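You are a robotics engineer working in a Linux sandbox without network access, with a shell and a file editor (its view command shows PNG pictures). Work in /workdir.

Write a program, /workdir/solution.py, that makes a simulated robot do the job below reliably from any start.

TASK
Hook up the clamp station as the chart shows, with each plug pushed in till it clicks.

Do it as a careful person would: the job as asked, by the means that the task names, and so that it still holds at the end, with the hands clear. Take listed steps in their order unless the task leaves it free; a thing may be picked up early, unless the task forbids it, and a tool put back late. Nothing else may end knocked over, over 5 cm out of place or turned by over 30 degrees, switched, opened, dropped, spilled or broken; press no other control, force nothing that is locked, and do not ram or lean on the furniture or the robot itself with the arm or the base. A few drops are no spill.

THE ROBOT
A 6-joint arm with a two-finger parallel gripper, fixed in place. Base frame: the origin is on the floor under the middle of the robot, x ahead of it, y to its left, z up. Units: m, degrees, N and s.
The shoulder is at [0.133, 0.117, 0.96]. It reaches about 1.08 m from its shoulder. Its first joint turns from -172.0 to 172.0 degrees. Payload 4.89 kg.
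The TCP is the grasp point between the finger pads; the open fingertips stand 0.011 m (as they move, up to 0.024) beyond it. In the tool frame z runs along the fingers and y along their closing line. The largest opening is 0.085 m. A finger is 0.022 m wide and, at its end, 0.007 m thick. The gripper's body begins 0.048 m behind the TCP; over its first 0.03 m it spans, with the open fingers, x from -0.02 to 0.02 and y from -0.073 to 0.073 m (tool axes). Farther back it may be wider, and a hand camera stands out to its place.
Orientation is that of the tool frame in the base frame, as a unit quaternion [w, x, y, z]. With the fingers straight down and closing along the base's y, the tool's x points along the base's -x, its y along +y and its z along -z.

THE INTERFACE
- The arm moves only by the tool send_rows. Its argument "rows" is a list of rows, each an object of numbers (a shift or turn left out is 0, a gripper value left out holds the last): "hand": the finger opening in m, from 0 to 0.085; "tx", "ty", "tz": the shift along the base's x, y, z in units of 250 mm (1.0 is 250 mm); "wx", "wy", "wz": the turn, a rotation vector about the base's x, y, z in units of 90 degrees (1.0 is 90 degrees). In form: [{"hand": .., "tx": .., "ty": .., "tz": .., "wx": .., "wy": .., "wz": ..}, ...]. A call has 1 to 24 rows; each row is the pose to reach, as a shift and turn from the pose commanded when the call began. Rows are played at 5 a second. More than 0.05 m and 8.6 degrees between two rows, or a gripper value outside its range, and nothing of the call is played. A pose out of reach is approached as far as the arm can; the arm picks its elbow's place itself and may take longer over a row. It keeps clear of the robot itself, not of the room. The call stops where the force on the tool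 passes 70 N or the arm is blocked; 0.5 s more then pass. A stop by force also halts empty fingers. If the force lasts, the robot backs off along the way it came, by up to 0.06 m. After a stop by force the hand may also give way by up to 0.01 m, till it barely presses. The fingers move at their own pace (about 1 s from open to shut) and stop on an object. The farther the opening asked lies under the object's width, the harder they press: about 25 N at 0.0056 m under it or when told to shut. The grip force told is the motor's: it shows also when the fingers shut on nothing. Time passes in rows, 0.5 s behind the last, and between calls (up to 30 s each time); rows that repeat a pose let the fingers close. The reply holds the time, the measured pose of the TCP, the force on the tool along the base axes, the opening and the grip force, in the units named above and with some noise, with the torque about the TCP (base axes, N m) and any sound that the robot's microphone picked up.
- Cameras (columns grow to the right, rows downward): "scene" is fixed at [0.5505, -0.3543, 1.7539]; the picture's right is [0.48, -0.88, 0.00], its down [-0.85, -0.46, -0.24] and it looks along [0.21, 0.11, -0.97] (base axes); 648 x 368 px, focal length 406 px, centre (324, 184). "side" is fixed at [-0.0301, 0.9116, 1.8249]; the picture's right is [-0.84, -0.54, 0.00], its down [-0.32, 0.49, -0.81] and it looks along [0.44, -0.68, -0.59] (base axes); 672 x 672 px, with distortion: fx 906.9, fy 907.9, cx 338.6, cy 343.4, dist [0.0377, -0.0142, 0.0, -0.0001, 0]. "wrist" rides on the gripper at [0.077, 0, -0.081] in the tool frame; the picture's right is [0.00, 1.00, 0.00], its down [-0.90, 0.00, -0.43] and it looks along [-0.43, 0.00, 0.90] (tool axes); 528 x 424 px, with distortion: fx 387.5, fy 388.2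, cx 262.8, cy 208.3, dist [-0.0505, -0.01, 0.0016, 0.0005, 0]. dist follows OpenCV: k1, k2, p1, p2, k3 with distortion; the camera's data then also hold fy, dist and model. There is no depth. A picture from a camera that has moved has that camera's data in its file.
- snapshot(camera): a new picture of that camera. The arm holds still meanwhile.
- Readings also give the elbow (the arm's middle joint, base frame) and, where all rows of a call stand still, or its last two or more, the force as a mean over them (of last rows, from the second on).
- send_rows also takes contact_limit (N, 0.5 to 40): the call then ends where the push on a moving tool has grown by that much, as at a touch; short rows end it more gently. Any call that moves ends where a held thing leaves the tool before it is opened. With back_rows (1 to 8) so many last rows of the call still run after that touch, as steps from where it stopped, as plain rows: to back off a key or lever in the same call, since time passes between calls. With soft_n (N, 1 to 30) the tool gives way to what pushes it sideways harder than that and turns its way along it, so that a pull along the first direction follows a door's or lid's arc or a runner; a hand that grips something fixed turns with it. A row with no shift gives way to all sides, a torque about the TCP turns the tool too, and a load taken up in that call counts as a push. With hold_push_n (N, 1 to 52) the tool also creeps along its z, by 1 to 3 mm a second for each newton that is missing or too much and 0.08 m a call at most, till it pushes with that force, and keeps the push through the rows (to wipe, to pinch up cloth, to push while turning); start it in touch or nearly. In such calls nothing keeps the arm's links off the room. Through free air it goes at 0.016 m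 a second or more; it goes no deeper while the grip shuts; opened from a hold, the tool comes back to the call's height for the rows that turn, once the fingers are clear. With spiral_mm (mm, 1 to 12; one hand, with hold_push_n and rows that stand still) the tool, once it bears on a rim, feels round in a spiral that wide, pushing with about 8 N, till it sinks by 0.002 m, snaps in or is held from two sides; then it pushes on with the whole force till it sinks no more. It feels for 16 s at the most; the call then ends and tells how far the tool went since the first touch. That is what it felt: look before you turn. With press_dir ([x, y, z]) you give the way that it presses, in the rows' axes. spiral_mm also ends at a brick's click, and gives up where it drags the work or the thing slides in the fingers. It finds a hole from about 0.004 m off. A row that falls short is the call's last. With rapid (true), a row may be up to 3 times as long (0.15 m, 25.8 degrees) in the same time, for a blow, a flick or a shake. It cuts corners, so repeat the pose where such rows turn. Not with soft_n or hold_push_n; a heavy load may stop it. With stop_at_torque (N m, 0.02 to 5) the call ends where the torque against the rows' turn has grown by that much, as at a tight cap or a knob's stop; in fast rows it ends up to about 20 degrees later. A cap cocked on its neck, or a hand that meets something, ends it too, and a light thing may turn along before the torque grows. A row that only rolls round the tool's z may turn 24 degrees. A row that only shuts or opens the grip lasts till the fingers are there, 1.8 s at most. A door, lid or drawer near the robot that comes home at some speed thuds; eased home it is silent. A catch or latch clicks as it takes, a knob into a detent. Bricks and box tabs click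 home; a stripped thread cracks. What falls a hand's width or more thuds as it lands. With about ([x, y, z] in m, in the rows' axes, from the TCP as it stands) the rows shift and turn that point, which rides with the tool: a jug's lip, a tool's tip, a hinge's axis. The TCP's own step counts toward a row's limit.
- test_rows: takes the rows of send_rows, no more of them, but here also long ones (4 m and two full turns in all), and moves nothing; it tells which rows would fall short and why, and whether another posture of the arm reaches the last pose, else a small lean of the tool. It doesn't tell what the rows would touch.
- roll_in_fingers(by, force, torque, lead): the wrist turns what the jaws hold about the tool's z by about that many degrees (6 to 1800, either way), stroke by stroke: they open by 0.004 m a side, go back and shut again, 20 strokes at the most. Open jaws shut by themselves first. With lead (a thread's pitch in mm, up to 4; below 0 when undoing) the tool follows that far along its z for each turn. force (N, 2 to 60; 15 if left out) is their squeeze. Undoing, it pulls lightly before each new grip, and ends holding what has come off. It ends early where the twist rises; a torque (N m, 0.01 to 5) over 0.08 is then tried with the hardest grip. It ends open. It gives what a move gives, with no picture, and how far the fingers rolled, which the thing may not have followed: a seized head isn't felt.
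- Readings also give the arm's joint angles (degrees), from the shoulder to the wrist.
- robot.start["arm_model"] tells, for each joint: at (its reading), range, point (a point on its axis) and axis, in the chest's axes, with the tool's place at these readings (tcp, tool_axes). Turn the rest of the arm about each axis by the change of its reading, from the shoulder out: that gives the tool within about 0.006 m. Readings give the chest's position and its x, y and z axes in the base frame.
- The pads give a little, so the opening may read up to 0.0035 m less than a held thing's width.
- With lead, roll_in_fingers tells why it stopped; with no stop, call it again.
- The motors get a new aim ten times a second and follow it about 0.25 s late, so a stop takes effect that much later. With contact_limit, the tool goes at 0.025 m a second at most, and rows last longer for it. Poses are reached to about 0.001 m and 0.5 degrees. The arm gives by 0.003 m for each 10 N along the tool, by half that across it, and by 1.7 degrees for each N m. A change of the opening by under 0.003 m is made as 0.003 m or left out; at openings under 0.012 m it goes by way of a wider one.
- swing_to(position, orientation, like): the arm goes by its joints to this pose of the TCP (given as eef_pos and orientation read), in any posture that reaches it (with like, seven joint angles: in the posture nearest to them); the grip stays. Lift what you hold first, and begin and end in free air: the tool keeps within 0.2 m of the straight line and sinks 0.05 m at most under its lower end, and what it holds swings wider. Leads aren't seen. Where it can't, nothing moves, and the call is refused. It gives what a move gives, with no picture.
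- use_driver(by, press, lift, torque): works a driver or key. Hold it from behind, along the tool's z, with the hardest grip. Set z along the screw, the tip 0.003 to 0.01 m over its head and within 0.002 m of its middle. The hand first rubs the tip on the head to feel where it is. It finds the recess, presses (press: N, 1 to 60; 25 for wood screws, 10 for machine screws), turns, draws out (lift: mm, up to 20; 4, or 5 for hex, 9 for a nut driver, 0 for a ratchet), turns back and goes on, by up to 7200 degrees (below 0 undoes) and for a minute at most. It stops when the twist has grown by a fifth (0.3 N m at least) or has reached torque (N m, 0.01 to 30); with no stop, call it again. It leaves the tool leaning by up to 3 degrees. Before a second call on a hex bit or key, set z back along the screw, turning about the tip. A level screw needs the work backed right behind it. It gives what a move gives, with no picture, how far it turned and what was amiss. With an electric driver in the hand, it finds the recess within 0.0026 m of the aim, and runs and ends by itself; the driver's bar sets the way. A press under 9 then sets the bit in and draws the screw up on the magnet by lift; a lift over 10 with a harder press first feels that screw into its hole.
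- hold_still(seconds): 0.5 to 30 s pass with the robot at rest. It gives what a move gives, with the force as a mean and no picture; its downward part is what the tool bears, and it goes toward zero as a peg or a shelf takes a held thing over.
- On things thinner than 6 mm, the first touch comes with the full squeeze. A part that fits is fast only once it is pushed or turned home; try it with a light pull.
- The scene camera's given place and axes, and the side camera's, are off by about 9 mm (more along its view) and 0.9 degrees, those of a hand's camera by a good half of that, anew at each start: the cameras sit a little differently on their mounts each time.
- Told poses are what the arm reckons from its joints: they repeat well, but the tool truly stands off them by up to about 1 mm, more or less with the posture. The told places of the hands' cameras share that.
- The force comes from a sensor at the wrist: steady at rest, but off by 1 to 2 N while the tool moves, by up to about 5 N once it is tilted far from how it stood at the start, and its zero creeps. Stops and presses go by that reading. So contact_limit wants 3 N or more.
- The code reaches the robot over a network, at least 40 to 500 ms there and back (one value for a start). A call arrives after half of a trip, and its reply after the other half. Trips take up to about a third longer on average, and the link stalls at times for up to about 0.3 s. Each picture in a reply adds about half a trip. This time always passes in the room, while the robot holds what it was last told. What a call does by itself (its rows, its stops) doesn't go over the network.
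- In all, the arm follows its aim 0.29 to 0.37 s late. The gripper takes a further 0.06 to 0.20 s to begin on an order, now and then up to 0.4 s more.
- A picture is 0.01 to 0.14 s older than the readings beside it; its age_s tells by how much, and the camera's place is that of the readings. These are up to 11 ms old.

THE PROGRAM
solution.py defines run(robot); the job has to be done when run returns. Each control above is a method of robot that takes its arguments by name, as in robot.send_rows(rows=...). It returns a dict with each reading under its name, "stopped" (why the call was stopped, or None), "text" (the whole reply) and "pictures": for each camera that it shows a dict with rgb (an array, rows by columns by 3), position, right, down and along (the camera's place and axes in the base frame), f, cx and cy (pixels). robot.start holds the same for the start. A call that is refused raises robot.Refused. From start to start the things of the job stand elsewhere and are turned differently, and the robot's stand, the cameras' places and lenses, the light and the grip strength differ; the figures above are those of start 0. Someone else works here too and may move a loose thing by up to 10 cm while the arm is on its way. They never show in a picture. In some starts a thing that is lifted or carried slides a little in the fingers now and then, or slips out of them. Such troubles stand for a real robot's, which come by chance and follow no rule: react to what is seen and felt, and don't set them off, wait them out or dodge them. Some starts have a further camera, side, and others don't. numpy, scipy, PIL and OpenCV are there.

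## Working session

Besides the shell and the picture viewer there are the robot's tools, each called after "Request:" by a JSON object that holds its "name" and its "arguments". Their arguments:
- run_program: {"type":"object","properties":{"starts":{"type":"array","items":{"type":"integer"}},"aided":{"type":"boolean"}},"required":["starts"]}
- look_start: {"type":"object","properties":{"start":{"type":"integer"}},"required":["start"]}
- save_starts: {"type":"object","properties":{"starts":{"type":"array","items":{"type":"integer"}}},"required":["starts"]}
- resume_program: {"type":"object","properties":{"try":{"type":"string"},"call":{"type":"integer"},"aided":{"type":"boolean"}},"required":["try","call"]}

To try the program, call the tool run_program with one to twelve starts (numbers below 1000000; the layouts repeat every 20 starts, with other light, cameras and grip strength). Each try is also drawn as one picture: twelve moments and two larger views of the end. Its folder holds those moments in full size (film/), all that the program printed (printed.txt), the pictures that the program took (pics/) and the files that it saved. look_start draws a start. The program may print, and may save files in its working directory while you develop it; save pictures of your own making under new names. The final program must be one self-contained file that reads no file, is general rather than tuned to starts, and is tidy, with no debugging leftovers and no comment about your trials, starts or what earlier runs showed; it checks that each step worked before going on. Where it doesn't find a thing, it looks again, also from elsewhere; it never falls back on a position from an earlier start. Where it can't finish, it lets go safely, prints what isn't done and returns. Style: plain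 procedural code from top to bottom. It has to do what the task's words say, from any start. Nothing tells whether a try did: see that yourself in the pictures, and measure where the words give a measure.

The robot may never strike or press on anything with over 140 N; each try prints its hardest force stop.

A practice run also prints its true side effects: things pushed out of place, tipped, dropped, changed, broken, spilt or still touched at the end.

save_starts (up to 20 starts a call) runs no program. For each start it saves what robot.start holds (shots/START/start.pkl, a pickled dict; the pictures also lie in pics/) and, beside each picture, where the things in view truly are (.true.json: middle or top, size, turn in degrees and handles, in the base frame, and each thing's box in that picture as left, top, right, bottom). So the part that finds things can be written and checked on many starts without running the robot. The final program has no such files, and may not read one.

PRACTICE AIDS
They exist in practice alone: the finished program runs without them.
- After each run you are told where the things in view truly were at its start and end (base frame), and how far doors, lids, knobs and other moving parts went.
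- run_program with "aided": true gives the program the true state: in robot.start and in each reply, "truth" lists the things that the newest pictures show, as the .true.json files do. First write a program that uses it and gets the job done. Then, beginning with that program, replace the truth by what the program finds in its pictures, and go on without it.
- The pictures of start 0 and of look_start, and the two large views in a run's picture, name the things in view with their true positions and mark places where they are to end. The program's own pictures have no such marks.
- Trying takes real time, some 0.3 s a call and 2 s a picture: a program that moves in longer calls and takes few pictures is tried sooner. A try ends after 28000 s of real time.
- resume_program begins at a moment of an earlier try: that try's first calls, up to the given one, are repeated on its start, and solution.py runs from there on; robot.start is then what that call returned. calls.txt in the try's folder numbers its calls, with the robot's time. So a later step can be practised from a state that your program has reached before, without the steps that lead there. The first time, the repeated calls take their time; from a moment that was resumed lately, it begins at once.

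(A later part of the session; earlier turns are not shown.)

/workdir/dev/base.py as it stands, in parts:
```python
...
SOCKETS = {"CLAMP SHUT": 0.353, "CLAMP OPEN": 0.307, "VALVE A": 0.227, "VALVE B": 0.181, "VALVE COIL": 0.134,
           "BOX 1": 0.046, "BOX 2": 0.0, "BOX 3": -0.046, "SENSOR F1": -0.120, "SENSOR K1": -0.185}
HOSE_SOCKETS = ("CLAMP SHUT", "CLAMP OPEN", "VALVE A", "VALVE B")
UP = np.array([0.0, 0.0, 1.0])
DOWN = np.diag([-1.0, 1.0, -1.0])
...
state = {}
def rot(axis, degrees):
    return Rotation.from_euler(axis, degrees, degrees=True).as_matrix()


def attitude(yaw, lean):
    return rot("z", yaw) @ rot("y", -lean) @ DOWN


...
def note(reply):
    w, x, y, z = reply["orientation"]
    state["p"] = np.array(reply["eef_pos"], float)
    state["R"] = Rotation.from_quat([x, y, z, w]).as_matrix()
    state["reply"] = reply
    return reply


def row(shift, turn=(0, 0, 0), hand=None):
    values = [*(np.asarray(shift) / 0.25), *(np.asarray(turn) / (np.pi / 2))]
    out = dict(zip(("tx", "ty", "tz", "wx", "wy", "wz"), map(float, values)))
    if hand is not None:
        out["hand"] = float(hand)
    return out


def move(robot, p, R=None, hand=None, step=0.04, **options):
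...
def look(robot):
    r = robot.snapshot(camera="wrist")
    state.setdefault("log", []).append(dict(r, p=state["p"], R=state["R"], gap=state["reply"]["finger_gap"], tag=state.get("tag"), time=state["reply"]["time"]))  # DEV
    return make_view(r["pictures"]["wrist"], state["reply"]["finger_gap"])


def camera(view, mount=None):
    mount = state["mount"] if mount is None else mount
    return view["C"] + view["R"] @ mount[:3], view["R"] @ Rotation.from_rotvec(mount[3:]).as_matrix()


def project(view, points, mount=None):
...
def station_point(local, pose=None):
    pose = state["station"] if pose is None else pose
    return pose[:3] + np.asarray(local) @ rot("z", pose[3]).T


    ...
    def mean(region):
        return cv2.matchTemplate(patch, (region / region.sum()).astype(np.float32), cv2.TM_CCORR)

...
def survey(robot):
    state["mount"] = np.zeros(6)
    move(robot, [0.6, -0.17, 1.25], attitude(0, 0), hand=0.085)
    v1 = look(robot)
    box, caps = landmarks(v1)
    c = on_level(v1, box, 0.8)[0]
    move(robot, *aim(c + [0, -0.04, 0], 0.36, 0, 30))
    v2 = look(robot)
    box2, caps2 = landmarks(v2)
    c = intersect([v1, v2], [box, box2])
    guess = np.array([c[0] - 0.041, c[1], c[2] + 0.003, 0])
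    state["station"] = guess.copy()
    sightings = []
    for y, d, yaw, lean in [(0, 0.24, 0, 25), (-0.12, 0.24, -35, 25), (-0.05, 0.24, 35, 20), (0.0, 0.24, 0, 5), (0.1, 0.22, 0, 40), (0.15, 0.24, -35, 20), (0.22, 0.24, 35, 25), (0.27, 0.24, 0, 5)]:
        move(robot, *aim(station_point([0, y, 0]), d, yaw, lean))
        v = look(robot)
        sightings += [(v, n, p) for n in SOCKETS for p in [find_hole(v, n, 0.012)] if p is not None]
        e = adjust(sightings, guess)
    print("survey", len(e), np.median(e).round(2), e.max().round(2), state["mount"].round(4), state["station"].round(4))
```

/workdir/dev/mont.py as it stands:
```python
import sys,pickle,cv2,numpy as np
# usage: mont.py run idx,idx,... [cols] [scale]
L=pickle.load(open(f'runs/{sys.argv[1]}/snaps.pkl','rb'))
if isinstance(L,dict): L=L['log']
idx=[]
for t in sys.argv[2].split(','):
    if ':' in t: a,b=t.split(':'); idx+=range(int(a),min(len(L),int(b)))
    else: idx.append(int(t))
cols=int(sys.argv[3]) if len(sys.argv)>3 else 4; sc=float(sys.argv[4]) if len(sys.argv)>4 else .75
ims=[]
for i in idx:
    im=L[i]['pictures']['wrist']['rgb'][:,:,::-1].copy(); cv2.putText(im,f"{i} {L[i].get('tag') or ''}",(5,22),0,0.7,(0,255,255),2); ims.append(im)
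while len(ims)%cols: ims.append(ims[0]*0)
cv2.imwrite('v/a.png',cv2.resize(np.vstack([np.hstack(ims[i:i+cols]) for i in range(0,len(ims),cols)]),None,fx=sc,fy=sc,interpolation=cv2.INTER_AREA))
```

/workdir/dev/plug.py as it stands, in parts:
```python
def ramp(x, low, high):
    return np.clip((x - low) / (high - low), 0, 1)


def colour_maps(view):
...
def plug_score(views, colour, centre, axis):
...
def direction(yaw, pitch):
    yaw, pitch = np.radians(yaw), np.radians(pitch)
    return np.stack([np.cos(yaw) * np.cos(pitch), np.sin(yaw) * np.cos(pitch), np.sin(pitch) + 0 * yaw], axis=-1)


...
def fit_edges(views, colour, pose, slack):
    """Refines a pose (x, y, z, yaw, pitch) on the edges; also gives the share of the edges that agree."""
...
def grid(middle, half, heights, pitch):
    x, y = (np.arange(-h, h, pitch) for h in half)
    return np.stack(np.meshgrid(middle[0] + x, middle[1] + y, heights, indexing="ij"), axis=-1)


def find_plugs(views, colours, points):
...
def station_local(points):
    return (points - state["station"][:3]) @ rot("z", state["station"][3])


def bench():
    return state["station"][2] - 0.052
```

View /workdir/start0/pics/000_scene.png

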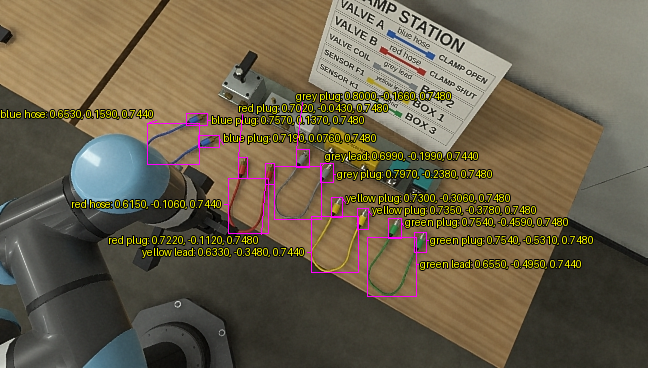

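```bash
cd /workdir; python dev/mont.py 005_start0 10:30 4 0.75; cat runs/005_start0/printed.txt | cut -c1-400 | head -40
```

```text
survey 38 0.37 0.84 [-0.0039  0.0014  0.0029  0.0112  0.0003 -0.001 ] [ 0.8355 -0.2742  0.793   0.0071]
blue CLAMP OPEN [{'name': 'blue plug', 'centre': [0.757, 0.137, 0.748], 'size': [0.017, 0.017, 0.058], 'yaw': -122.0, 'tilt': 90, 'foot_top_z': [0.74, 0.757]}, {'name': 'blue plug', 'centre': [0.719, 0.076, 0.748], 'size': [0.017, 0.017, 0.058], 'yaw': -121.0, 'tilt': 90, 'foot_top_z': [0.74, 0.757]}]
down time: 37.5 | eef_pos: [0.7464, 0.1435, 0.7673] | contact_force: [-0.4, 0.4, -0.1] | torque: [-0.03, -0.08, -0.01] | finger_gap: 0.0356 | grasp_force: 0.1
grip time: 40.0 | eef_pos: [0.7464, 0.1434, 0.7674] | contact_force: [-0.3, 0.4, -0.2] | mean force: [-0.31, 0.31, -0.17] | torque: [-0.06, -0.06, -0.02] | finger_gap: 0.0168 | grasp_force: 24.2
lift time: 42.5 | eef_pos: [0.7467, 0.1433, 0.8176] | contact_force: [-0.5, 0.1, -1.1] | torque: [-0.02, -0.13, -0.01] | finger_gap: 0.0168 | grasp_force: 25.3
pre [0.7878 0.0328 0.812 ] time: 47.5 | eef_pos: [0.7877, 0.0328, 0.8124] | contact_force: [-0.1, 0.9, -0.1] | torque: [-0.11, -0.03, -0.04] | finger_gap: 0.0168 | grasp_force: 24.6
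[{'name': 'blue plug', 'centre': [0.8, 0.033, 0.794], 'size': [0.017, 0.017, 0.058], 'yaw': -90.0, 'tilt': 90, 'foot_top_z': [0.785, 0.802]}, {'name': 'blue plug', 'centre': [0.796, 0.006, 0.749], 'size': [0.017, 0.017, 0.058], 'yaw': -72.0, 'tilt': 90, 'foot_top_z': [0.737, 0.76]}]
push time: 53.3 | eef_pos: [0.8094, 0.0319, 0.8122] | contact_force: [-2.8, 1.0, -0.7] | mean force: [-7.27, 0.33, 0.22] | torque: [-0.05, 0.02, -0.02] | finger_gap: 0.0168 | grasp_force: 24.4 | the tool went since the first touch: [0.0135, -0.0001, 0.0008] | heard: snap | stopped in row 10: it sank and bears again, or is held from two sides; the commanded pose is now the measured one
['stopped', 'text', 'time', 'eef_pos', 'orientation', 'contact_force', 'mean force', 'torque', 'finger_gap', 'grasp_force', 'joint angles', 'elbow', "joints allow a turn about the tool's z of", 'the tool went since the first touch', 'chest position', 'chest axes', 'heard', 'stopped in row 10', 'truth', 'pictures']
open time: 55.6 | eef_pos: [0.8094, 0.0319, 0.8122] | contact_force: [-0.1, 0.6, -0.1] | mean force: [-0.33, 0.69, -0.31] | torque: [-0.09, -0.03, -0.03] | finger_gap: 0.028 | grasp_force: 0.0
[{'name': 'blue plug', 'centre': [0.82, 0.032, 0.792], 'size': [0.017, 0.017, 0.058], 'yaw': -90.0, 'tilt': 90, 'foot_top_z': [0.783, 0.801]}, {'name': 'blue plug', 'centre': [0.812, -0.022, 0.749], 'size': [0.017, 0.017, 0.058], 'yaw': -88.0, 'tilt': 90, 'foot_top_z': [0.737, 0.76]}]
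blue VALVE A [{'name': 'blue plug', 'centre': [0.812, -0.022, 0.749], 'size': [0.017, 0.017, 0.058], 'yaw': -88.0, 'tilt': 90, 'foot_top_z': [0.737, 0.76]}]
down time: 66.4 | eef_pos: [0.8, -0.0229, 0.7697] | contact_force: [-0.5, -0.2, 4.0] | torque: [0.07, 0.0, 0.01] | finger_gap: 0.036 | grasp_force: 0.0
grip time: 68.9 | eef_pos: [0.7999, -0.0228, 0.7681] | contact_force: [0.2, 0.5, 0.4] | mean force: [0.02, 0.45, 1.29] | torque: [-0.06, 0.02, -0.02] | finger_gap: 0.0164 | grasp_force: 24.9
lift time: 71.4 | eef_pos: [0.7987, -0.0221, 0.8171] | contact_force: [0.3, 0.7, -0.1] | torque: [-0.1, 0.02, -0.04] | finger_gap: 0.0164 | grasp_force: 24.5
pre [ 0.7879 -0.0472  0.812 ] time: 75.8 | eef_pos: [0.7876, -0.0465, 0.8116] | contact_force: [-0.3, 0.7, -0.2] | torque: [-0.1, -0.09, -0.04] | finger_gap: 0.0164 | grasp_force: 25.0
[{'name': 'blue plug', 'centre': [0.82, 0.032, 0.791], 'size': [0.017, 0.017, 0.058], 'yaw': -91.0, 'tilt': 92, 'foot_top_z': [0.781, 0.801]}, {'name': 'blue plug', 'centre': [0.8, -0.047, 0.792], 'size': [0.017, 0.017, 0.058], 'yaw': -90.0, 'tilt': 90, 'foot_top_z': [0.781, 0.803]}]
push time: 82.2 | eef_pos: [0.8091, -0.0476, 0.8136] | contact_force: [-2.0, -0.3, -0.4] | mean force: [-6.76, -0.07, 0.2] | torque: [-0.11, -0.07, -0.04] | finger_gap: 0.0164 | grasp_force: 24.8 | the tool went since the first touch: [0.0112, 0.0001, 0.0017] | heard: snap | stopped in row 10: it sank and bears again, or is held from two sides; the commanded pose is now the measured one
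['stopped', 'text', 'time', 'eef_pos', 'orientation', 'contact_force', 'mean force', 'torque', 'finger_gap', 'grasp_force', 'joint angles', 'elbow', "joints allow a turn about the tool's z of", 'the tool went since the first touch', 'chest position', 'chest axes', 'heard', 'stopped in row 10', 'truth', 'pictures']
open time: 84.3 | eef_pos: [0.8091, -0.0477, 0.8136] | contact_force: [-0.1, 0.7, 0.0] | mean force: [-0.23, 0.54, -0.16] | torque: [-0.1, -0.03, -0.03] | finger_gap: 0.0284 | grasp_force: 0.0
[{'name': 'blue plug', 'centre': [0.82, 0.032, 0.791], 'size': [0.017, 0.017, 0.058], 'yaw': -90.0, 'tilt': 92, 'foot_top_z': [0.781, 0.801]}, {'name': 'blue plug', 'centre': [0.82, -0.048, 0.792], 'size': [0.017, 0.017, 0.058], 'yaw': -90.0, 'tilt': 89, 'foot_top_z': [0.782, 0.803]}]
red CLAMP SHUT [{'name': 'red plug', 'centre': [0.702, -0.045, 0.749], 'size': [0.017, 0.017, 0.058], 'yaw': -75.0, 'tilt': 90, 'foot_top_z': [0.74, 0.757]}, {'name': 'red plug', 'centre': [0.722, -0.112, 0.748], 'size': [0.017, 0.017, 0.058], 'yaw': -73.0, 'tilt': 90, 'foot_top_z': [0.74, 0.757]}]
down time: 94.7 | eef_pos: [0.6902, -0.049, 0.7679] | contact_force: [2.3, 0.7, 0.8] | torque: [-0.09, 0.08, -0.04] | finger_gap: 0.0364 | grasp_force: 0.1
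grip time: 97.0 | eef_pos: [0.6902, -0.049, 0.7678] | contact_force: [1.3, 1.2, 0.6] | mean force: [1.6, 1.05, 0.75] | torque: [-0.14, 0.06, -0.05] | finger_gap: 0.0168 | grasp_force: 25.0
lift time: 99.5 | eef_pos: [0.6891, -0.0478, 0.8175] | contact_force: [0.9, 0.9, -1.4] | torque: [-0.1, 0.02, -0.07] | finger_gap: 0.0168 | grasp_force: 24.6
pre [0.7878 0.0788 0.812 ] time: 105.1 | eef_pos: [0.7856, 0.0754, 0.8106] | contact_force: [-9.1, -44.9, -5.5] | torque: [-0.18, 0.07, -0.82] | finger_gap: 0.0168 | grasp_force: 24.4
[{'name': 'red plug', 'centre': [0.798, 0.075, 0.792], 'size': [0.017, 0.017, 0.058], 'yaw': -90.0, 'tilt': 92, 'foot_top_z': [0.782, 0.802]}, {'name': 'red plug', 'centre': [0.742, -0.076, 0.749], 'size': [0.017, 0.017, 0.058], 'yaw': -133.0, 'tilt': 90, 'foot_top_z': [0.738, 0.759]}]
push time: 107.8 | eef_pos: [0.7895, 0.0622, 0.8108] | contact_force: [-3.5, -8.3, -0.9] | mean force: [-5.58, -20.67, -2.43] | torque: [-0.14, 0.09, -0.24] | finger_gap: 0.0168 | grasp_force: 25.0 | the tool went since the first touch: [0.0038, -0.0137, 0.0]
['stopped', 'text', 'time', 'eef_pos', 'orientation', 'contact_force', 'mean force', 'torque', 'finger_gap', 'grasp_force', 'joint angles', 'elbow', "joints allow a turn about the tool's z of", 'the tool went since the first touch', 'chest position', 'chest axes', 'truth', 'pictures']
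open time: 110.6 | eef_pos: [0.7887, 0.0624, 0.81] | contact_force: [-3.1, -1.5, -0.7] | mean force: [-3.05, -2.21, -0.73] | torque: [-0.06, 0.04, -0.13] | finger_gap: 0.0284 | grasp_force: 0.8
[{'name': 'red plug', 'centre': [0.801, 0.055, 0.775], 'size': [0.017, 0.017, 0.058], 'yaw': -104.0, 'tilt': 77, 'foot_top_z': [0.757, 0.792]}, {'name': 'red plug', 'centre': [0.744, -0.073, 0.749], 'size': [0.017, 0.017, 0.058], 'yaw': -132.0, 'tilt': 90, 'foot_top_z': [0.737, 0.76]}]
red VALVE B [{'name': 'red plug', 'centre': [0.785, 0.044, 0.777], 'size': [0.017, 0.017, 0.058], 'yaw': -101.0, 'tilt': 90, 'foot_top_z': [0.767, 0.787]}, {'name': 'red plug', 'centre': [0.76, -0.039, 0.749], 'size': [0.017, 0.017, 0.058], 'yaw': -108.0, 'tilt': 90, 'foot_top_z': [0.739, 0.758]}]
down time: 121.2 | eef_pos: [0.7721, 0.0458, 0.78] | contact_force: [0.1, 0.7, 1.0] | torque: [-0.06, 0.01, -0.04] | finger_gap: 0.036 | grasp_force: 0.1 | stops so far: 1, the hardest at 70 N | stopped in row 5: the force on the tool passed its limit at 70 N (the readings are from after the stop); the commanded pose is now the measured one
grip time: 123.7 | eef_pos: [0.7715, 0.045, 0.7802] | contact_force: [-2.1, -1.4, 0.2] | mean force: [-1.39, -0.82, 0.49] | torque: [-0.08, -0.09, -0.09] | finger_gap: 0.0168 | grasp_force: 25.3 | stops so far: 1, the hardest at 70 N
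lift time: 126.1 | eef_pos: [0.7704, 0.0454, 0.8092] | contact_force: [-5.9, -4.3, -15.0] | torque: [0.05, 0.36, -0.14] | finger_gap: 0.0164 | grasp_force: 25.1 | stops so far: 1, the hardest at 70 N
pre [ 0.7879 -0.0932  0.812 ] time: 133.2 | eef_pos: [0.7713, -0.0032, 0.797] | contact_force: [-3.3, 39.3, -4.2] | torque: [0.07, 0.14, 0.51] | finger_gap: 0.0096 | grasp_force: 24.3 | stops so far: 3, the hardest at 81 N | stopped in row 7: the force on the tool passed its limit at 81 N (the readings are from after the stop); the commanded pose is now the measured one
[{'name': 'red plug', 'centre': [0.795, 0.053, 0.751], 'size': [0.017, 0.017, 0.058], 'yaw': -68.0, 'tilt': 79, 'foot_top_z': [0.735, 0.767]}, {'name': 'red plug', 'centre': [0.815, -0.036, 0.748], 'size': [0.017, 0.017, 0.058], 'yaw': -70.0, 'tilt': 90, 'foot_top_z': [0.738, 0.759]}]
push time: 136.1 | eef_pos: [0.7704, 0.0136, 0.7962] | contact_force: [-13.6, 7.1, 0.3] | mean force: [-10.84, 18.15, -1.39] | torque: [-0.1, 0.12, 0.14] | finger_gap: 0.0048 | grasp_force: 24.7 | the tool went since the first touch: [-0.0007, 0.0147, -0.0005] | stops so far: 3, the hardest at 81 N
['stopped', 'text', 'time', 'eef_pos', 'orientation', 'contact_force', 'mean force', 'torque', 'finger_gap', 'grasp_force', 'joint angles', 'elbow', "joints allow a turn about the tool's z of", 'the tool went since the first touch', 'chest position', 'chest axes', 'stops so far', 'truth', 'pictures']
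open time: 139.8 | eef_pos: [0.7669, 0.0168, 0.7955] | contact_force: [0.9, 1.1, 0.0] | mean force: [-0.33, 2.11, 0.06] | torque: [-0.11, 0.09, -0.03] | finger_gap: 0.028 | grasp_force: 0.0 | stops so far: 3, the hardest at 81 N
```

View /workdir/v/a.png

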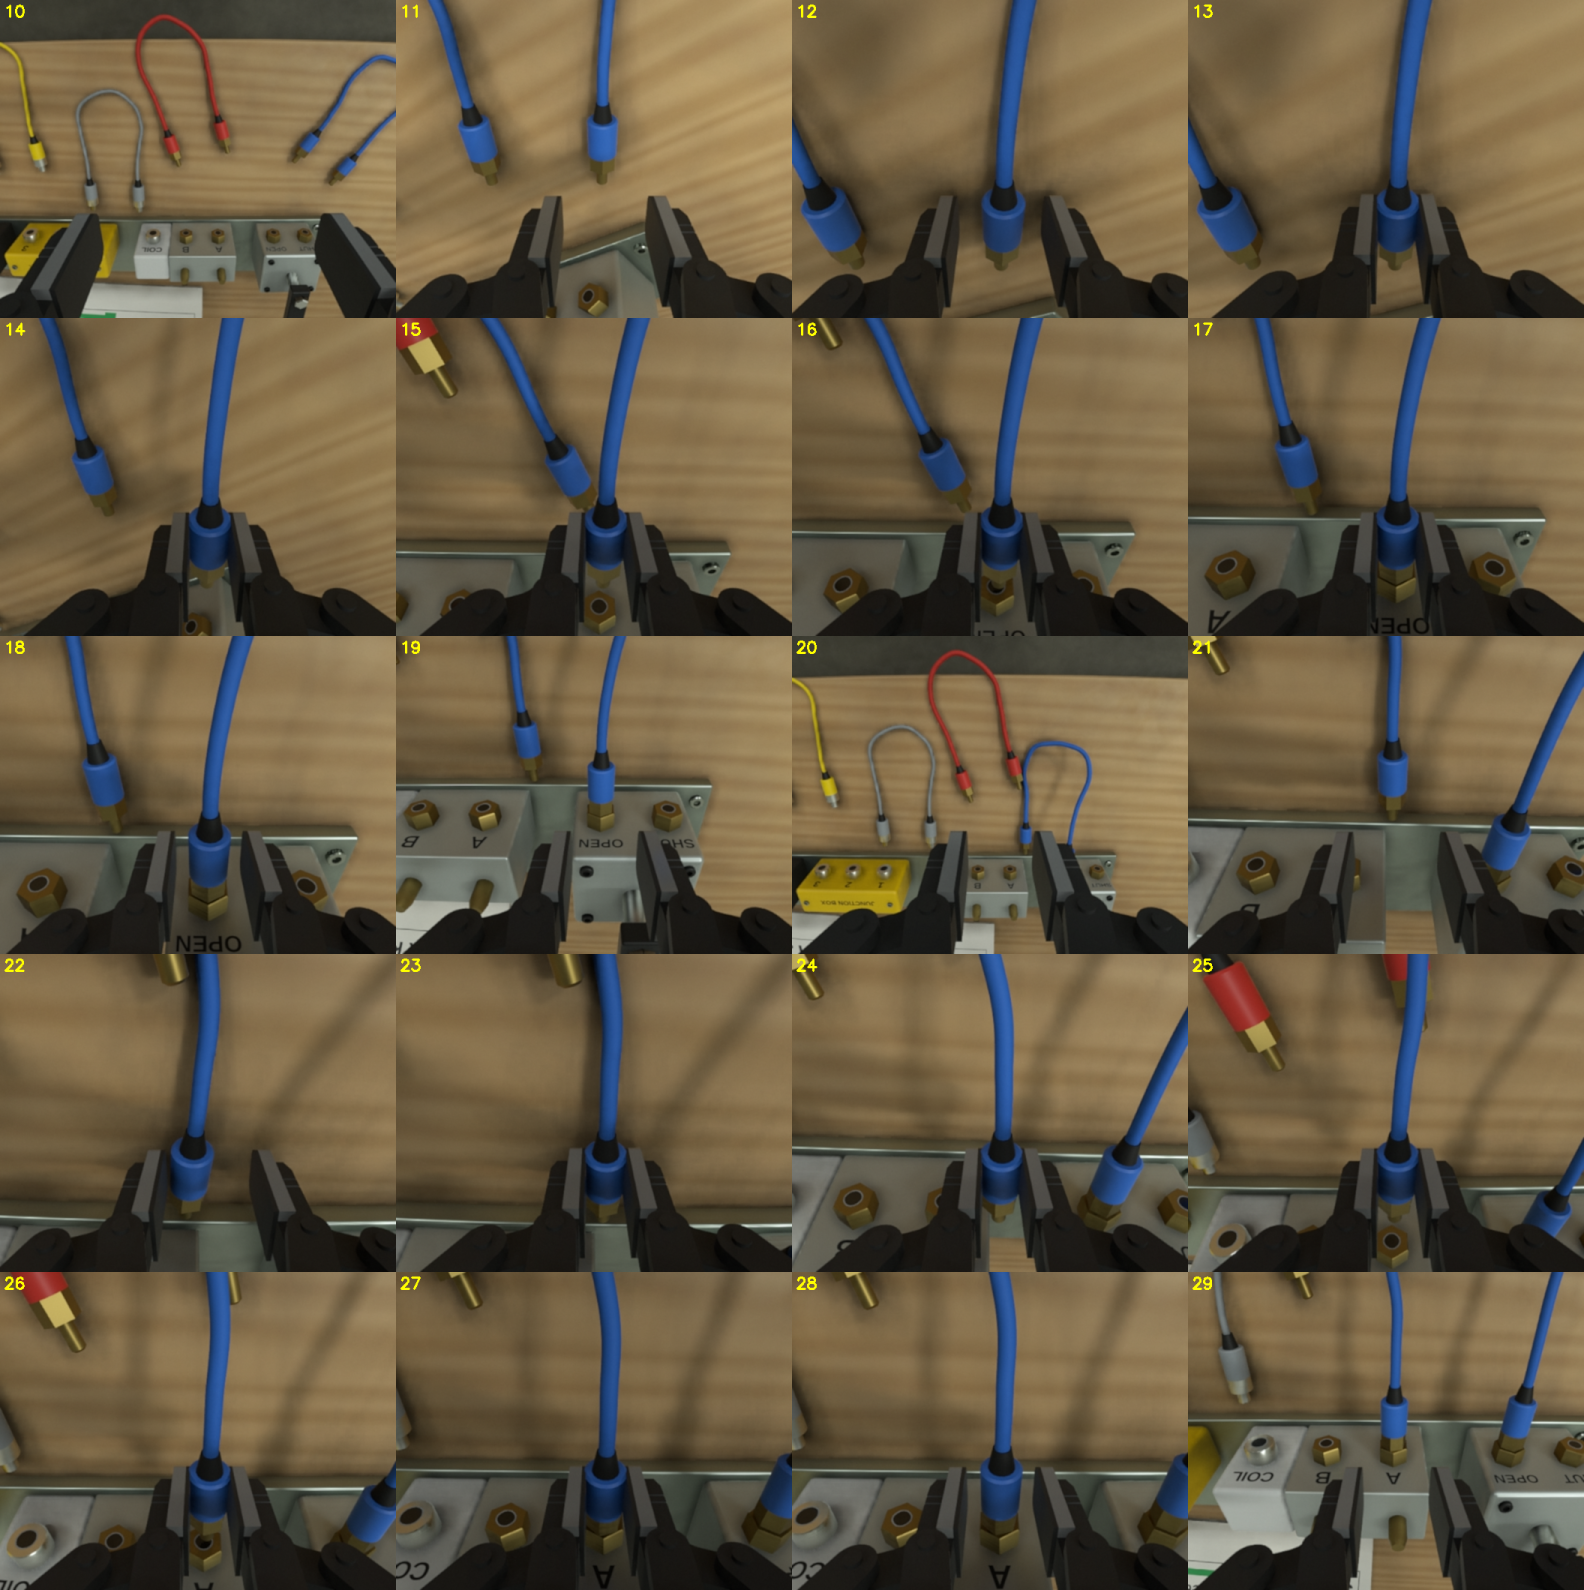

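```bash
cd /workdir; cat > dev/plan.py <<'EOF'


def overview(robot, colour, y):
    yaw = state["station"][3]
    R = attitude(yaw, 2)
    move(robot, station_point([-0.25, y, 0.33]) - R @ LENS, R, hand=0.085)
    state["tag"] = f"over {colour}"  # DEV
    points = grid(station_point([-0.14, y, 0]), (0.15, 0.24), [bench() + 0.0085], 0.003)
    return find_plugs([look(robot)], [colour], points)


def scan(robot, middle):
    yaw, views = state["station"][3], []
    middle = np.array([middle[0], middle[1], bench()])
    state["tag"] = "scan"  # DEV
    for offset, turn, lean in (((-0.15, 0.12, 0.25), -25, 8), ((-0.08, 0, 0.29), 0, -12), ((-0.15, -0.12, 0.25), 25, 8)):
        R = attitude(yaw + turn, lean)
        move(robot, middle + rot("z", yaw) @ offset - R @ LENS, R, hand=0.085)
        views.append(look(robot))
    return views


def cable_points(views, middle):
    """Places above the bench that show the same cable colour in every view."""
    points = grid(middle - [0.03, 0, 0], (0.11, 0.12), bench() + np.arange(0.0025, 0.1, 0.002), 0.002).reshape(-1, 3)
    front = np.zeros(len(points), bool)
    for view in views:
        C = camera(view)[0]
        front |= station_local(C + (points - C) * ((bench() - C[2]) / (points[:, 2:] - C[2])))[:, 0] < 0.002
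    points = points[front]
    shown = np.ones((len(points), len(COLOURS)), bool)
    for view in views:
        maps = colour_maps(view)
        masks = np.dstack([(maps[c] > 0.5) & (maps["seen"] > 0) for c in COLOURS])
        masks = np.pad(masks, ((1, 1), (1, 1), (0, 0)))
        u, v = np.clip(np.rint(project(view, points)).astype(int) + 1, 0, np.array(masks.shape[1::-1]) - 1).T
        shown &= masks[v, u]
        points, shown = points[shown.any(axis=1)], shown[shown.any(axis=1)]
    return {c: points[shown[:, i]] for i, c in enumerate(COLOURS)}


def plug_hull(pose):
    along = np.arange(-0.0215, 0.036, 0.003)
    radius = np.interp(along, [-0.0215, -0.0125, -0.0115, 0.0225, 0.0235], [0.0034, 0.0053, 0.0085, 0.0085, 0.0035])
    angles = np.linspace(0, 2 * np.pi, 12, endpoint=False)
    local = np.stack(np.broadcast_arrays(along[:, None], np.outer(radius, np.cos(angles)), np.outer(radius, np.sin(angles))), -1)
    return pose[:3] + local.reshape(-1, 3) @ (rot("z", pose[3]) @ rot("y", -pose[4])).T


def seated_pose(name):
    return np.array([*station_point([-0.0225, SOCKETS[name], 0]), state["station"][3], 0])


def fixed_points():
    y, z = np.meshgrid(np.arange(-0.23, 0.39, 0.004), np.arange(-0.052, 0.045, 0.004))
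    front = np.stack([0 * y + 0.008, y, z], axis=-1).reshape(-1, 3)
    return np.vstack([station_point(front)] + [plug_hull(seated_pose(n)) for n in state["plugged"]])


def beside(points, pose, radius, rear, nose):
    """Drops the points that belong to the thing at this pose."""
    axis = direction(*pose[3:])
    along = (points - pose[:3]) @ axis
    across = np.linalg.norm(points - pose[:3] - along[:, None] * axis, axis=1)
    return points[(across > radius) | (along < -rear) | (along > nose)]


def grasp_pose(pose, lean, ahead=0.0, radius=0.0085):
    R = attitude(pose[3], lean + pose[4])
    tilt = np.radians(abs(lean + pose[4]))
    past = (min(pose[2] - bench() - 0.0015, 0.009) - 0.011 * np.sin(tilt)) / np.cos(tilt)
    return pose[:3] + direction(*pose[3:]) * ahead - R[:, 2] * (0.024 - past), R


def overlap(depths):
    return 1000 * np.sort(np.append(np.maximum(depths, 0), np.zeros(4)))[-4:].mean()


def clash(loose, fixed, tcp, R, gap):
    """How far (mm, weighted) fingers, linkage and camera cut into things on their way in along the tool's axis."""
    cost = 0
    for points, tip_weight, body_weight in ((loose, 2, 0.25), (fixed, 3, 3)):
        u, v, w = ((points - tcp) @ R).T
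        back = 0.024 - w
        thick = np.interp(back, [0.036, 0.04, 0.1, 0.11], [0.011, 0.02, 0.02, 0.04])
        wide = gap / 2 + np.interp(back, [0, 0.018, 0.035, 0.048, 0.07, 0.1], [0.007, 0.009, 0.017, 0.031, 0.036, 0.05])
        tips = np.minimum.reduce([0.012 - abs(u), gap / 2 + 0.008 - abs(v), back + 0.001])
        body = np.minimum.reduce([thick + 0.001 - abs(u), wide + 0.001 - abs(v), back + 0.001])
        lens = np.minimum.reduce([0.025 - abs(u - LENS[0]), 0.025 - abs(v), LENS[2] + 0.012 - w])
        cost += tip_weight * overlap(tips) + body_weight * overlap(np.maximum(body, lens))
    return cost


def hooks(points, pose, R):
    """How far (mm) things lie over the nose of a plug that is lifted along the tool's axis."""
    frame = np.column_stack([direction(*pose[3:]), R[:, 1], -R[:, 2]])
    along, side, above = np.linalg.solve(frame, (points - pose[:3]).T)
    return overlap(np.minimum.reduce([along, 0.037 - along, 0.009 - abs(side), above]))


def plan_grasp(pose, loose, fixed):
    loose, fixed = (p[np.linalg.norm(p - pose[:3], axis=1) < 0.16] for p in (loose, fixed))
    best = None
    for lean in (15, 10, 22, 30):
        if not -10 < lean + pose[4] < 34:
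            continue
        for ahead in (0, -0.004, 0.004):
            centre, R = grasp_pose(pose, lean, ahead)
            base = 0.06 * abs(lean - 15) + 150 * abs(ahead) + hooks(loose, pose, R)
            for gap, side in ((0.034, 0), (0.028, 0), (0.024, 0), (0.028, 0.002), (0.028, -0.002)):
                tcp = centre + R[:, 1] * side
                cost = base + 100 * (0.034 - gap + abs(side)) + clash(loose, fixed, tcp, R, gap)
                if best is None or cost < best["cost"]:
                    best = {"cost": cost, "pose": pose, "lean": lean, "ahead": ahead, "gap": gap, "side": side}
    return best


def socket_cost(name, partner, pose, other):
    """Rates a socket for a cable's first end by where the second end will come to lie."""
    toward = np.sign(SOCKETS[partner] - SOCKETS[name])
    side = toward if other is None else np.sign((other[:3] - pose[:3]) @ direction(pose[3] + 90, 0))
    landing = SOCKETS[name] + 0.058 * side
    room = min([abs(landing - SOCKETS[n]) for n in state["plugged"]], default=1)
    return 20 * ramp(-room, -0.055, -0.02) + 6 * (side != toward) + 10 * abs(station_local(pose[:3])[1] - SOCKETS[name])


def loose_only(plugs):
    taken = [seated_pose(n)[:3] for n in state["plugged"]]
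    return [p for p in plugs if all(np.linalg.norm(p["pose"][:3] - t) > 0.014 for t in taken)]


def study(robot, colour, middle):
    """Scans round a place; gives the loose plugs of a colour, each with what lies in the way of taking it."""
    views = scan(robot, middle)
    points = grid(middle, (0.08, 0.1), bench() + np.arange(0.0085, 0.08, 0.004), 0.004)
    plugs = loose_only(find_plugs(views, COLOURS, points))
    cables = cable_points(views, middle)
    for plug in plugs:
        plug["pose"], plug["edges"] = fit_edges(views, plug["colour"], plug["pose"], np.array([0.003] * 3 + [10, 10]))
    plugs = [p for p in plugs if p["score"] + p["edges"] / 4 > 0.85]
    mine = [p for p in plugs if p["colour"] == colour]
    for plug in mine:
        others = [cables[c] for c in COLOURS if c != colour] + [plug_hull(p["pose"]) for p in plugs if p is not plug]
        plug["loose"] = np.vstack([beside(np.vstack(others), plug["pose"], 0.009, 0.013, 0.038),
                                   beside(cables[colour], plug["pose"], 0.014, 0.045, 0.04)])
    state["study"] = dict(views=views, cables=cables, plugs=plugs, middle=middle)  # DEV
    return mine


def choose(robot, colour):
    """Finds a cable's loose ends and gives the best way to take one, with the socket it is for."""
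    free = [n for n in CHART[colour] if n not in state["plugged"]]
    plugs, spotted = [], []
    if colour in state["expected"]:
        plugs = study(robot, colour, state["expected"].pop(colour))
    for y in sorted((-0.2, 0.07, 0.34), key=lambda y: abs(y - np.mean([SOCKETS[n] for n in CHART[colour]]))):
        if plugs or len(spotted) >= len(free):
            break
        spotted += [p for p in overview(robot, colour, y)
                    if all(np.linalg.norm(p["pose"][:3] - q["pose"][:3]) > 0.02 for q in spotted)]
    places = [p["pose"][:3] for p in sorted(spotted, key=lambda p: -p["score"])]
    if len(places) > 1 and np.linalg.norm(places[0] - places[1]) < 0.13:
        places.insert(0, (places[0] + places[1]) / 2)
    for place in places:
        plugs = plugs or study(robot, colour, place)
    options, fixed = [], fixed_points()
    for plug in plugs:
        grasp = plan_grasp(plug["pose"], plug["loose"], fixed)
        other = next((p["pose"] for p in plugs + spotted if np.linalg.norm(p["pose"][:3] - plug["pose"][:3]) > 0.016), None)
        for name in free if grasp else []:
            extra = socket_cost(name, free[1 - free.index(name)], plug["pose"], other) if len(free) == 2 else 0
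            options.append(dict(grasp, colour=colour, socket=name, total=grasp["cost"] + extra, other=other))
        log("  plug", colour, loc(plug["pose"]), f"sc {plug['score']:.2f} e {plug['edges']:.2f}", grasp and f"cost {grasp['cost']:.1f}")  # DEV
    return min(options, key=lambda o: o["total"], default=None)
EOF
cat > dev/act.py <<'EOF'


def grip(robot, opening):
    return note(robot.send_rows(rows=[row([0, 0, 0], hand=opening)] * 2))["finger_gap"]


def holding():
    return 0.0135 < state["reply"]["finger_gap"] < 0.019


def arrived(p):
    return np.linalg.norm(state["p"] - p) < 0.003


def withdraw(robot):
    """Draws the hand back along its own axis and then up, clear of all cables."""
    move(robot, state["p"] - state["R"][:, 2] * 0.07, step=0.015)
    move(robot, state["p"] + UP * max(bench() + 0.18 - state["p"][2], 0))


def pick(robot, job):
    pose, colour = job["pose"], job["colour"]
    tcp, R = grasp_pose(pose, job["lean"], job["ahead"])
    hover = tcp - R[:, 2] * 0.08
    move(robot, hover + UP * 0.05, R, hand=job["gap"])
    move(robot, hover, R, contact_limit=10)
    state["tag"] = "hover"  # DEV
    view = look(robot)
    seen, edges = fit_edges([view], colour, pose, np.array([0.003, 0.003, 0.0002, 8, 1]))
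    score = plug_score([view], colour, seen[None, :3], direction(*seen[3:])[None])[0]
    log(f"  hover sc {score:.2f} e {edges:.2f} d", ((seen - pose) * [1000, 1000, 1000, 1, 1]).round(1), "err", truth_err(colour, seen))  # DEV
    if score < 0.65:
        return False
    tcp, R = grasp_pose(seen, job["lean"], job["ahead"])
    target = tcp + R[:, 1] * job["side"]
    move(robot, target - R[:, 2] * 0.07, R, contact_limit=10)
    move(robot, target, R, step=0.01, contact_limit=10)
    log("  down", ((state["p"] - target) * 1000).round(1), brief())  # DEV
    if not arrived(target):
        return False
    grip(robot, 0)
    state["tag"] = "gripped"; look(robot)  # DEV
    job["held"] = R.T @ (seen[:3] - tcp)
    log("  grip", brief(), "inhand", inhand_truth(job))  # DEV
    return holding()


def bring(robot, job, place, R, **options):
    """Moves the held plug's sleeve to a place; tells whether it got there."""
    target = place - R @ job["held"]
    reply = move(robot, target, R, step=0.02, contact_limit=12, **options)
    if reply["stopped"] or not arrived(target): log("  bring", ((state["p"] - target) * 1000).round(1), brief())  # DEV
    return holding() and np.linalg.norm(state["p"] - target) < 0.006


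def carry(robot, job):
    name, R = job["socket"], state["R"]
    start = station_local(state["p"] + R @ job["held"])
    low, high = sorted((start[1], SOCKETS[name]))
    spans = [[SOCKETS[n] for n in ends if n in state["plugged"]] for ends in CHART.values()]
    crossing = any(span and min(span) < high + 0.02 and max(span) > low - 0.02 for span in spans)
    second = any(n in state["plugged"] for n in CHART[job["colour"]])
    level = max(0.035 if second else 0.023 * crossing, start[2] + 0.005)
    loosened = np.array([min(start[0], -0.048), start[1], start[2] + 0.004])
    away = -R[:, 2] @ rot("z", state["station"][3])
    raised = loosened + away * max(level - loosened[2], 0) / away[2]
    upright = attitude(state["station"][3], job["lean"])
    setback = -0.0225 - PIN[job["colour"]] - 0.006
    path = [(loosened, R), (raised, R), ([min(raised[0], -0.06), SOCKETS[name], level], upright),
            ([setback, SOCKETS[name], level], upright), ([setback, SOCKETS[name], 0], upright)]
    return all(bring(robot, job, station_point(place), turn) for place, turn in path)


def insert(robot, job):
    axis = direction(state["station"][3], 0)
    state["tag"] = "pre"; look(robot)  # DEV
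    log("  pre", brief(), "inhand", inhand_truth(job))  # DEV
    reply = note(robot.send_rows(rows=[row([0, 0, 0])] * 10, hold_push_n=22, spiral_mm=4, press_dir=axis.tolist()))
    state["tag"] = "pushed"; look(robot)  # DEV
    short = (seated_pose(job["socket"])[:3] - state["p"] - state["R"] @ job["held"]) @ axis
    log(f"  push short {short * 1000:.1f}", brief(), "inhand", inhand_truth(job))  # DEV
    return bool(reply.get("heard")) and short < 0.004


def connect(robot, job):
    colour, name = job["colour"], job["socket"]
    log(f"{name} <- {colour}", loc(job["pose"]), {k: round(job[k], 3) for k in ("cost", "total", "lean", "ahead", "gap", "side")})  # DEV
    done = pick(robot, job) and carry(robot, job) and insert(robot, job)
    grip(robot, job["gap"] if not done else 0.026)
    withdraw(robot)
    if done:
        state["plugged"].append(name)
        if job["other"] is not None:
            side = np.sign((job["other"][:3] - job["pose"][:3]) @ direction(job["pose"][3] + 90, 0))
            state["expected"][colour] = station_point([-0.04, SOCKETS[name] + 0.058 * side, 0])
    return done


def main(robot):
    state.clear()
    state.update(plugged=[], expected={})
    note(robot.start)
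    survey(robot)
    for colour in CHART:
        for _ in range(4):
            if all(n in state["plugged"] for n in CHART[colour]):
                break
            job = choose(robot, colour)
            if job is None or job["cost"] > 25:
                log("NO JOB", colour, job and job["cost"])  # DEV
                continue
            connect(robot, job)
        state["expected"].pop(colour, None)
    print("plugged", len(state["plugged"]), "time", state["reply"]["time"])
EOF
cat > dev/devtools.py <<'EOF'


def log(*a):
    state.setdefault("text", []).append(f"[{len(state.get('log', []))}|{state.get('calls', 0)}] " + " ".join(map(str, a)))


def loc(pose):
    return np.append(station_local(pose[:3]) * 1000 + [0, 0, 52], pose[3:]).round().astype(int).tolist()


def brief():
    r = state["reply"]
    return f"F{r['contact_force']} gap {r['finger_gap']}" + "".join(f" {k}={str(r[k])[:70]}" for k in ("heard", "the tool went since the first touch", "stopped") if r.get(k))


def truth_plugs(colour, T=None):
    out = []
    for t in (state["log"][-1].get("truth") or []) if T is None else T:
        if t["name"] == colour + " plug":
            yaw, pitch = t["yaw"] + 90, 90 - t["tilt"]
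            out.append(np.array([*(np.array(t["centre"]) - direction(yaw, pitch) * (0.0075 if colour in ("red", "blue") else 0.0058)), yaw, pitch]))
    return out


def truth_err(colour, pose):
    P = truth_plugs(colour)
    if not P:
        return None
    t = min(P, key=lambda t: np.linalg.norm(t[:3] - pose[:3]))
    return ((pose - t) * [1000, 1000, 1000, 1, 1]).round(1).tolist()


def inhand_truth(job):
    R = state["R"]
    axis = R @ attitude(0, job["lean"]).T[:, 0]
    pose = np.array([*(state["p"] + R @ job["held"]), np.degrees(np.arctan2(axis[1], axis[0])), np.degrees(np.arcsin(axis[2]))])
    state["log"][-1].update(job={k: v for k, v in job.items()}, nominal=pose)
    return truth_err(job["colour"], pose)


class Counted:
    def __init__(self, robot):
        self.robot, self.start, self.Refused = robot, robot.start, robot.Refused

    def __getattr__(self, name):
        state["calls"] = state.get("calls", 0) + 1
        return getattr(self.robot, name)


def run(robot):
    import pickle, time
    t0 = time.process_time()
    try:
        main(Counted(robot))
    finally:
        print("cpu", round(time.process_time() - t0), "pics", len(state["log"]))
        open("log.txt", "w").write("\n".join(state.get("text", [])) + "\n")
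        pickle.dump(dict(log=state["log"], mount=state["mount"], station=state["station"]), open("snaps.pkl", "wb"))
EOF
python - <<'EOF'
s=open('/workdir/dev/base.py').read()
s=s.replace('''UP = np.array''','''CHART = {"red": ("VALVE B", "CLAMP SHUT"), "blue": ("VALVE A", "CLAMP OPEN"), "grey": ("VALVE COIL", "BOX 2"),
         "yellow": ("SENSOR F1", "BOX 1"), "green": ("SENSOR K1", "BOX 3")}
COLOURS = list(CHART)
PIN = {"red": 0.014, "blue": 0.014, "grey": 0.011, "yellow": 0.011, "green": 0.011}
LENS = np.array([0.077, 0, -0.081])
UP = np.array''',1)
s=s.replace('    print("survey"','    log("survey"')
open('/workdir/dev/base.py','w').write(s)
EOF
cat > dev/build.sh <<'EOF'
cd /workdir; cat dev/base.py dev/plug.py dev/plan.py dev/act.py dev/devtools.py > solution.py; python -c "import solution"
EOF
sh dev/build.sh
```

```text
(no output)
```

Request:
{"name": "run_program", "arguments": {"starts": [0,2], "aided": true}}

```text
start 0: the program ran to its end; ended at 464 s after 267 calls; force stops 0; side effects: none; picture: runs/008_start0/film.png
truly, at the start (base frame, m): blue hose middle [0.653, 0.159, 0.744]; blue plug middle [0.757, 0.137, 0.748], turned -122.0 degrees; blue plug middle [0.719, 0.076, 0.748], turned -121.0 degrees; red hose middle [0.615, -0.106, 0.744]; red plug middle [0.702, -0.043, 0.748], turned -74.0 degrees; red plug middle [0.722, -0.112, 0.748], turned -73.0 degrees; grey lead middle [0.699, -0.199, 0.744]; grey plug middle [0.8, -0.166, 0.748], turned -92.0 degrees; grey plug middle [0.797, -0.238, 0.748], turned -92.0 degrees; yellow lead middle [0.633, -0.348, 0.744]; yellow plug middle [0.73, -0.306, 0.748], turned -86.0 degrees; yellow plug middle [0.735, -0.378, 0.748], turned -86.0 degrees; green lead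 middle [0.655, -0.495, 0.744]; green plug middle [0.754, -0.459, 0.748], turned -90.0 degrees; green plug middle [0.754, -0.531, 0.748], turned -90.0 degrees
truly, at the end (base frame, m): blue hose middle [0.627, 0.039, 0.744]; blue plug middle [0.73, 0.092, 0.749], turned -82.0 degrees; blue plug middle [0.725, -0.014, 0.749], turned -97.0 degrees; red hose middle [0.704, 0.03, 0.77]; red plug middle [0.818, 0.077, 0.792], turned -89.0 degrees; red plug middle [0.781, -0.058, 0.75], turned -118.0 degrees; grey lead middle [0.719, -0.168, 0.762]; grey plug middle [0.818, -0.141, 0.793], turned -90.0 degrees; grey plug middle [0.815, -0.184, 0.748], turned -79.0 degrees; yellow lead middle [0.726, -0.312, 0.78]; yellow plug middle [0.818, -0.229, 0.792], turned -90.0 degrees; yellow plug middle [0.818, -0.395, 0.793], turned -91.0 degrees; green lead middle [0.72, -0.48, 0.763]; green plug middle [0.818, -0.46, 0.793], turned -90.0 degrees; green plug middle [0.816, -0.478, 0.748], turned -71.0 degrees; station chart middle [1.085, -0.284, 0.873], turned -93.0 degrees
plugged 5 time 463.1
cpu 16 pics 104

start 2: the program ran to its end; ended at 252 s after 196 calls; force stops 0; side effects: none; picture: runs/008_start2/film.png
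truly, at the start (base frame, m): blue hose middle [0.523, 0.109, 0.742]; blue plug middle [0.628, 0.091, 0.748], turned -119.0 degrees; blue plug middle [0.594, 0.028, 0.749], turned -119.0 degrees; red hose middle [0.612, -0.073, 0.744]; red plug middle [0.698, -0.009, 0.748], turned -73.0 degrees; red plug middle [0.719, -0.078, 0.748], turned -73.0 degrees; grey lead middle [0.568, -0.201, 0.744]; grey plug middle [0.67, -0.175, 0.748], turned -96.0 degrees; grey plug middle [0.663, -0.247, 0.748], turned -96.0 degrees; yellow lead middle [0.635, -0.308, 0.744]; yellow plug middle [0.741, -0.305, 0.748], turned -108.0 degrees; yellow plug middle [0.718, -0.373, 0.748], turned -108.0 degrees; green lead middle [0.571, -0.478, 0.744]; green plug middle [0.662, -0.424, 0.748], turned -79.0 degrees; green plug middle [0.675, -0.495, 0.748], turned -79.0 degrees
truly, at the end (base frame, m): blue hose middle [0.523, 0.109, 0.742]; blue plug middle [0.628, 0.091, 0.748], turned -119.0 degrees; blue plug middle [0.594, 0.028, 0.749], turned -119.0 degrees; red hose middle [0.612, -0.073, 0.744]; red plug middle [0.698, -0.009, 0.748], turned -73.0 degrees; red plug middle [0.719, -0.078, 0.748], turned -73.0 degrees; grey lead middle [0.67, -0.156, 0.765]; grey plug middle [0.769, -0.141, 0.792], turned -90.0 degrees; grey plug middle [0.735, -0.099, 0.749], turned -36.0 degrees; yellow lead middle [0.635, -0.308, 0.744]; yellow plug middle [0.741, -0.305, 0.748], turned -108.0 degrees; yellow plug middle [0.718, -0.373, 0.748], turned -108.0 degrees; green lead middle [0.571, -0.478, 0.744]; green plug middle [0.662, -0.424, 0.748], turned -79.0 degrees; green plug middle [0.675, -0.495, 0.748], turned -79.0 degrees
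plugged 1 time 251.4
cpu 18 pics 93
```

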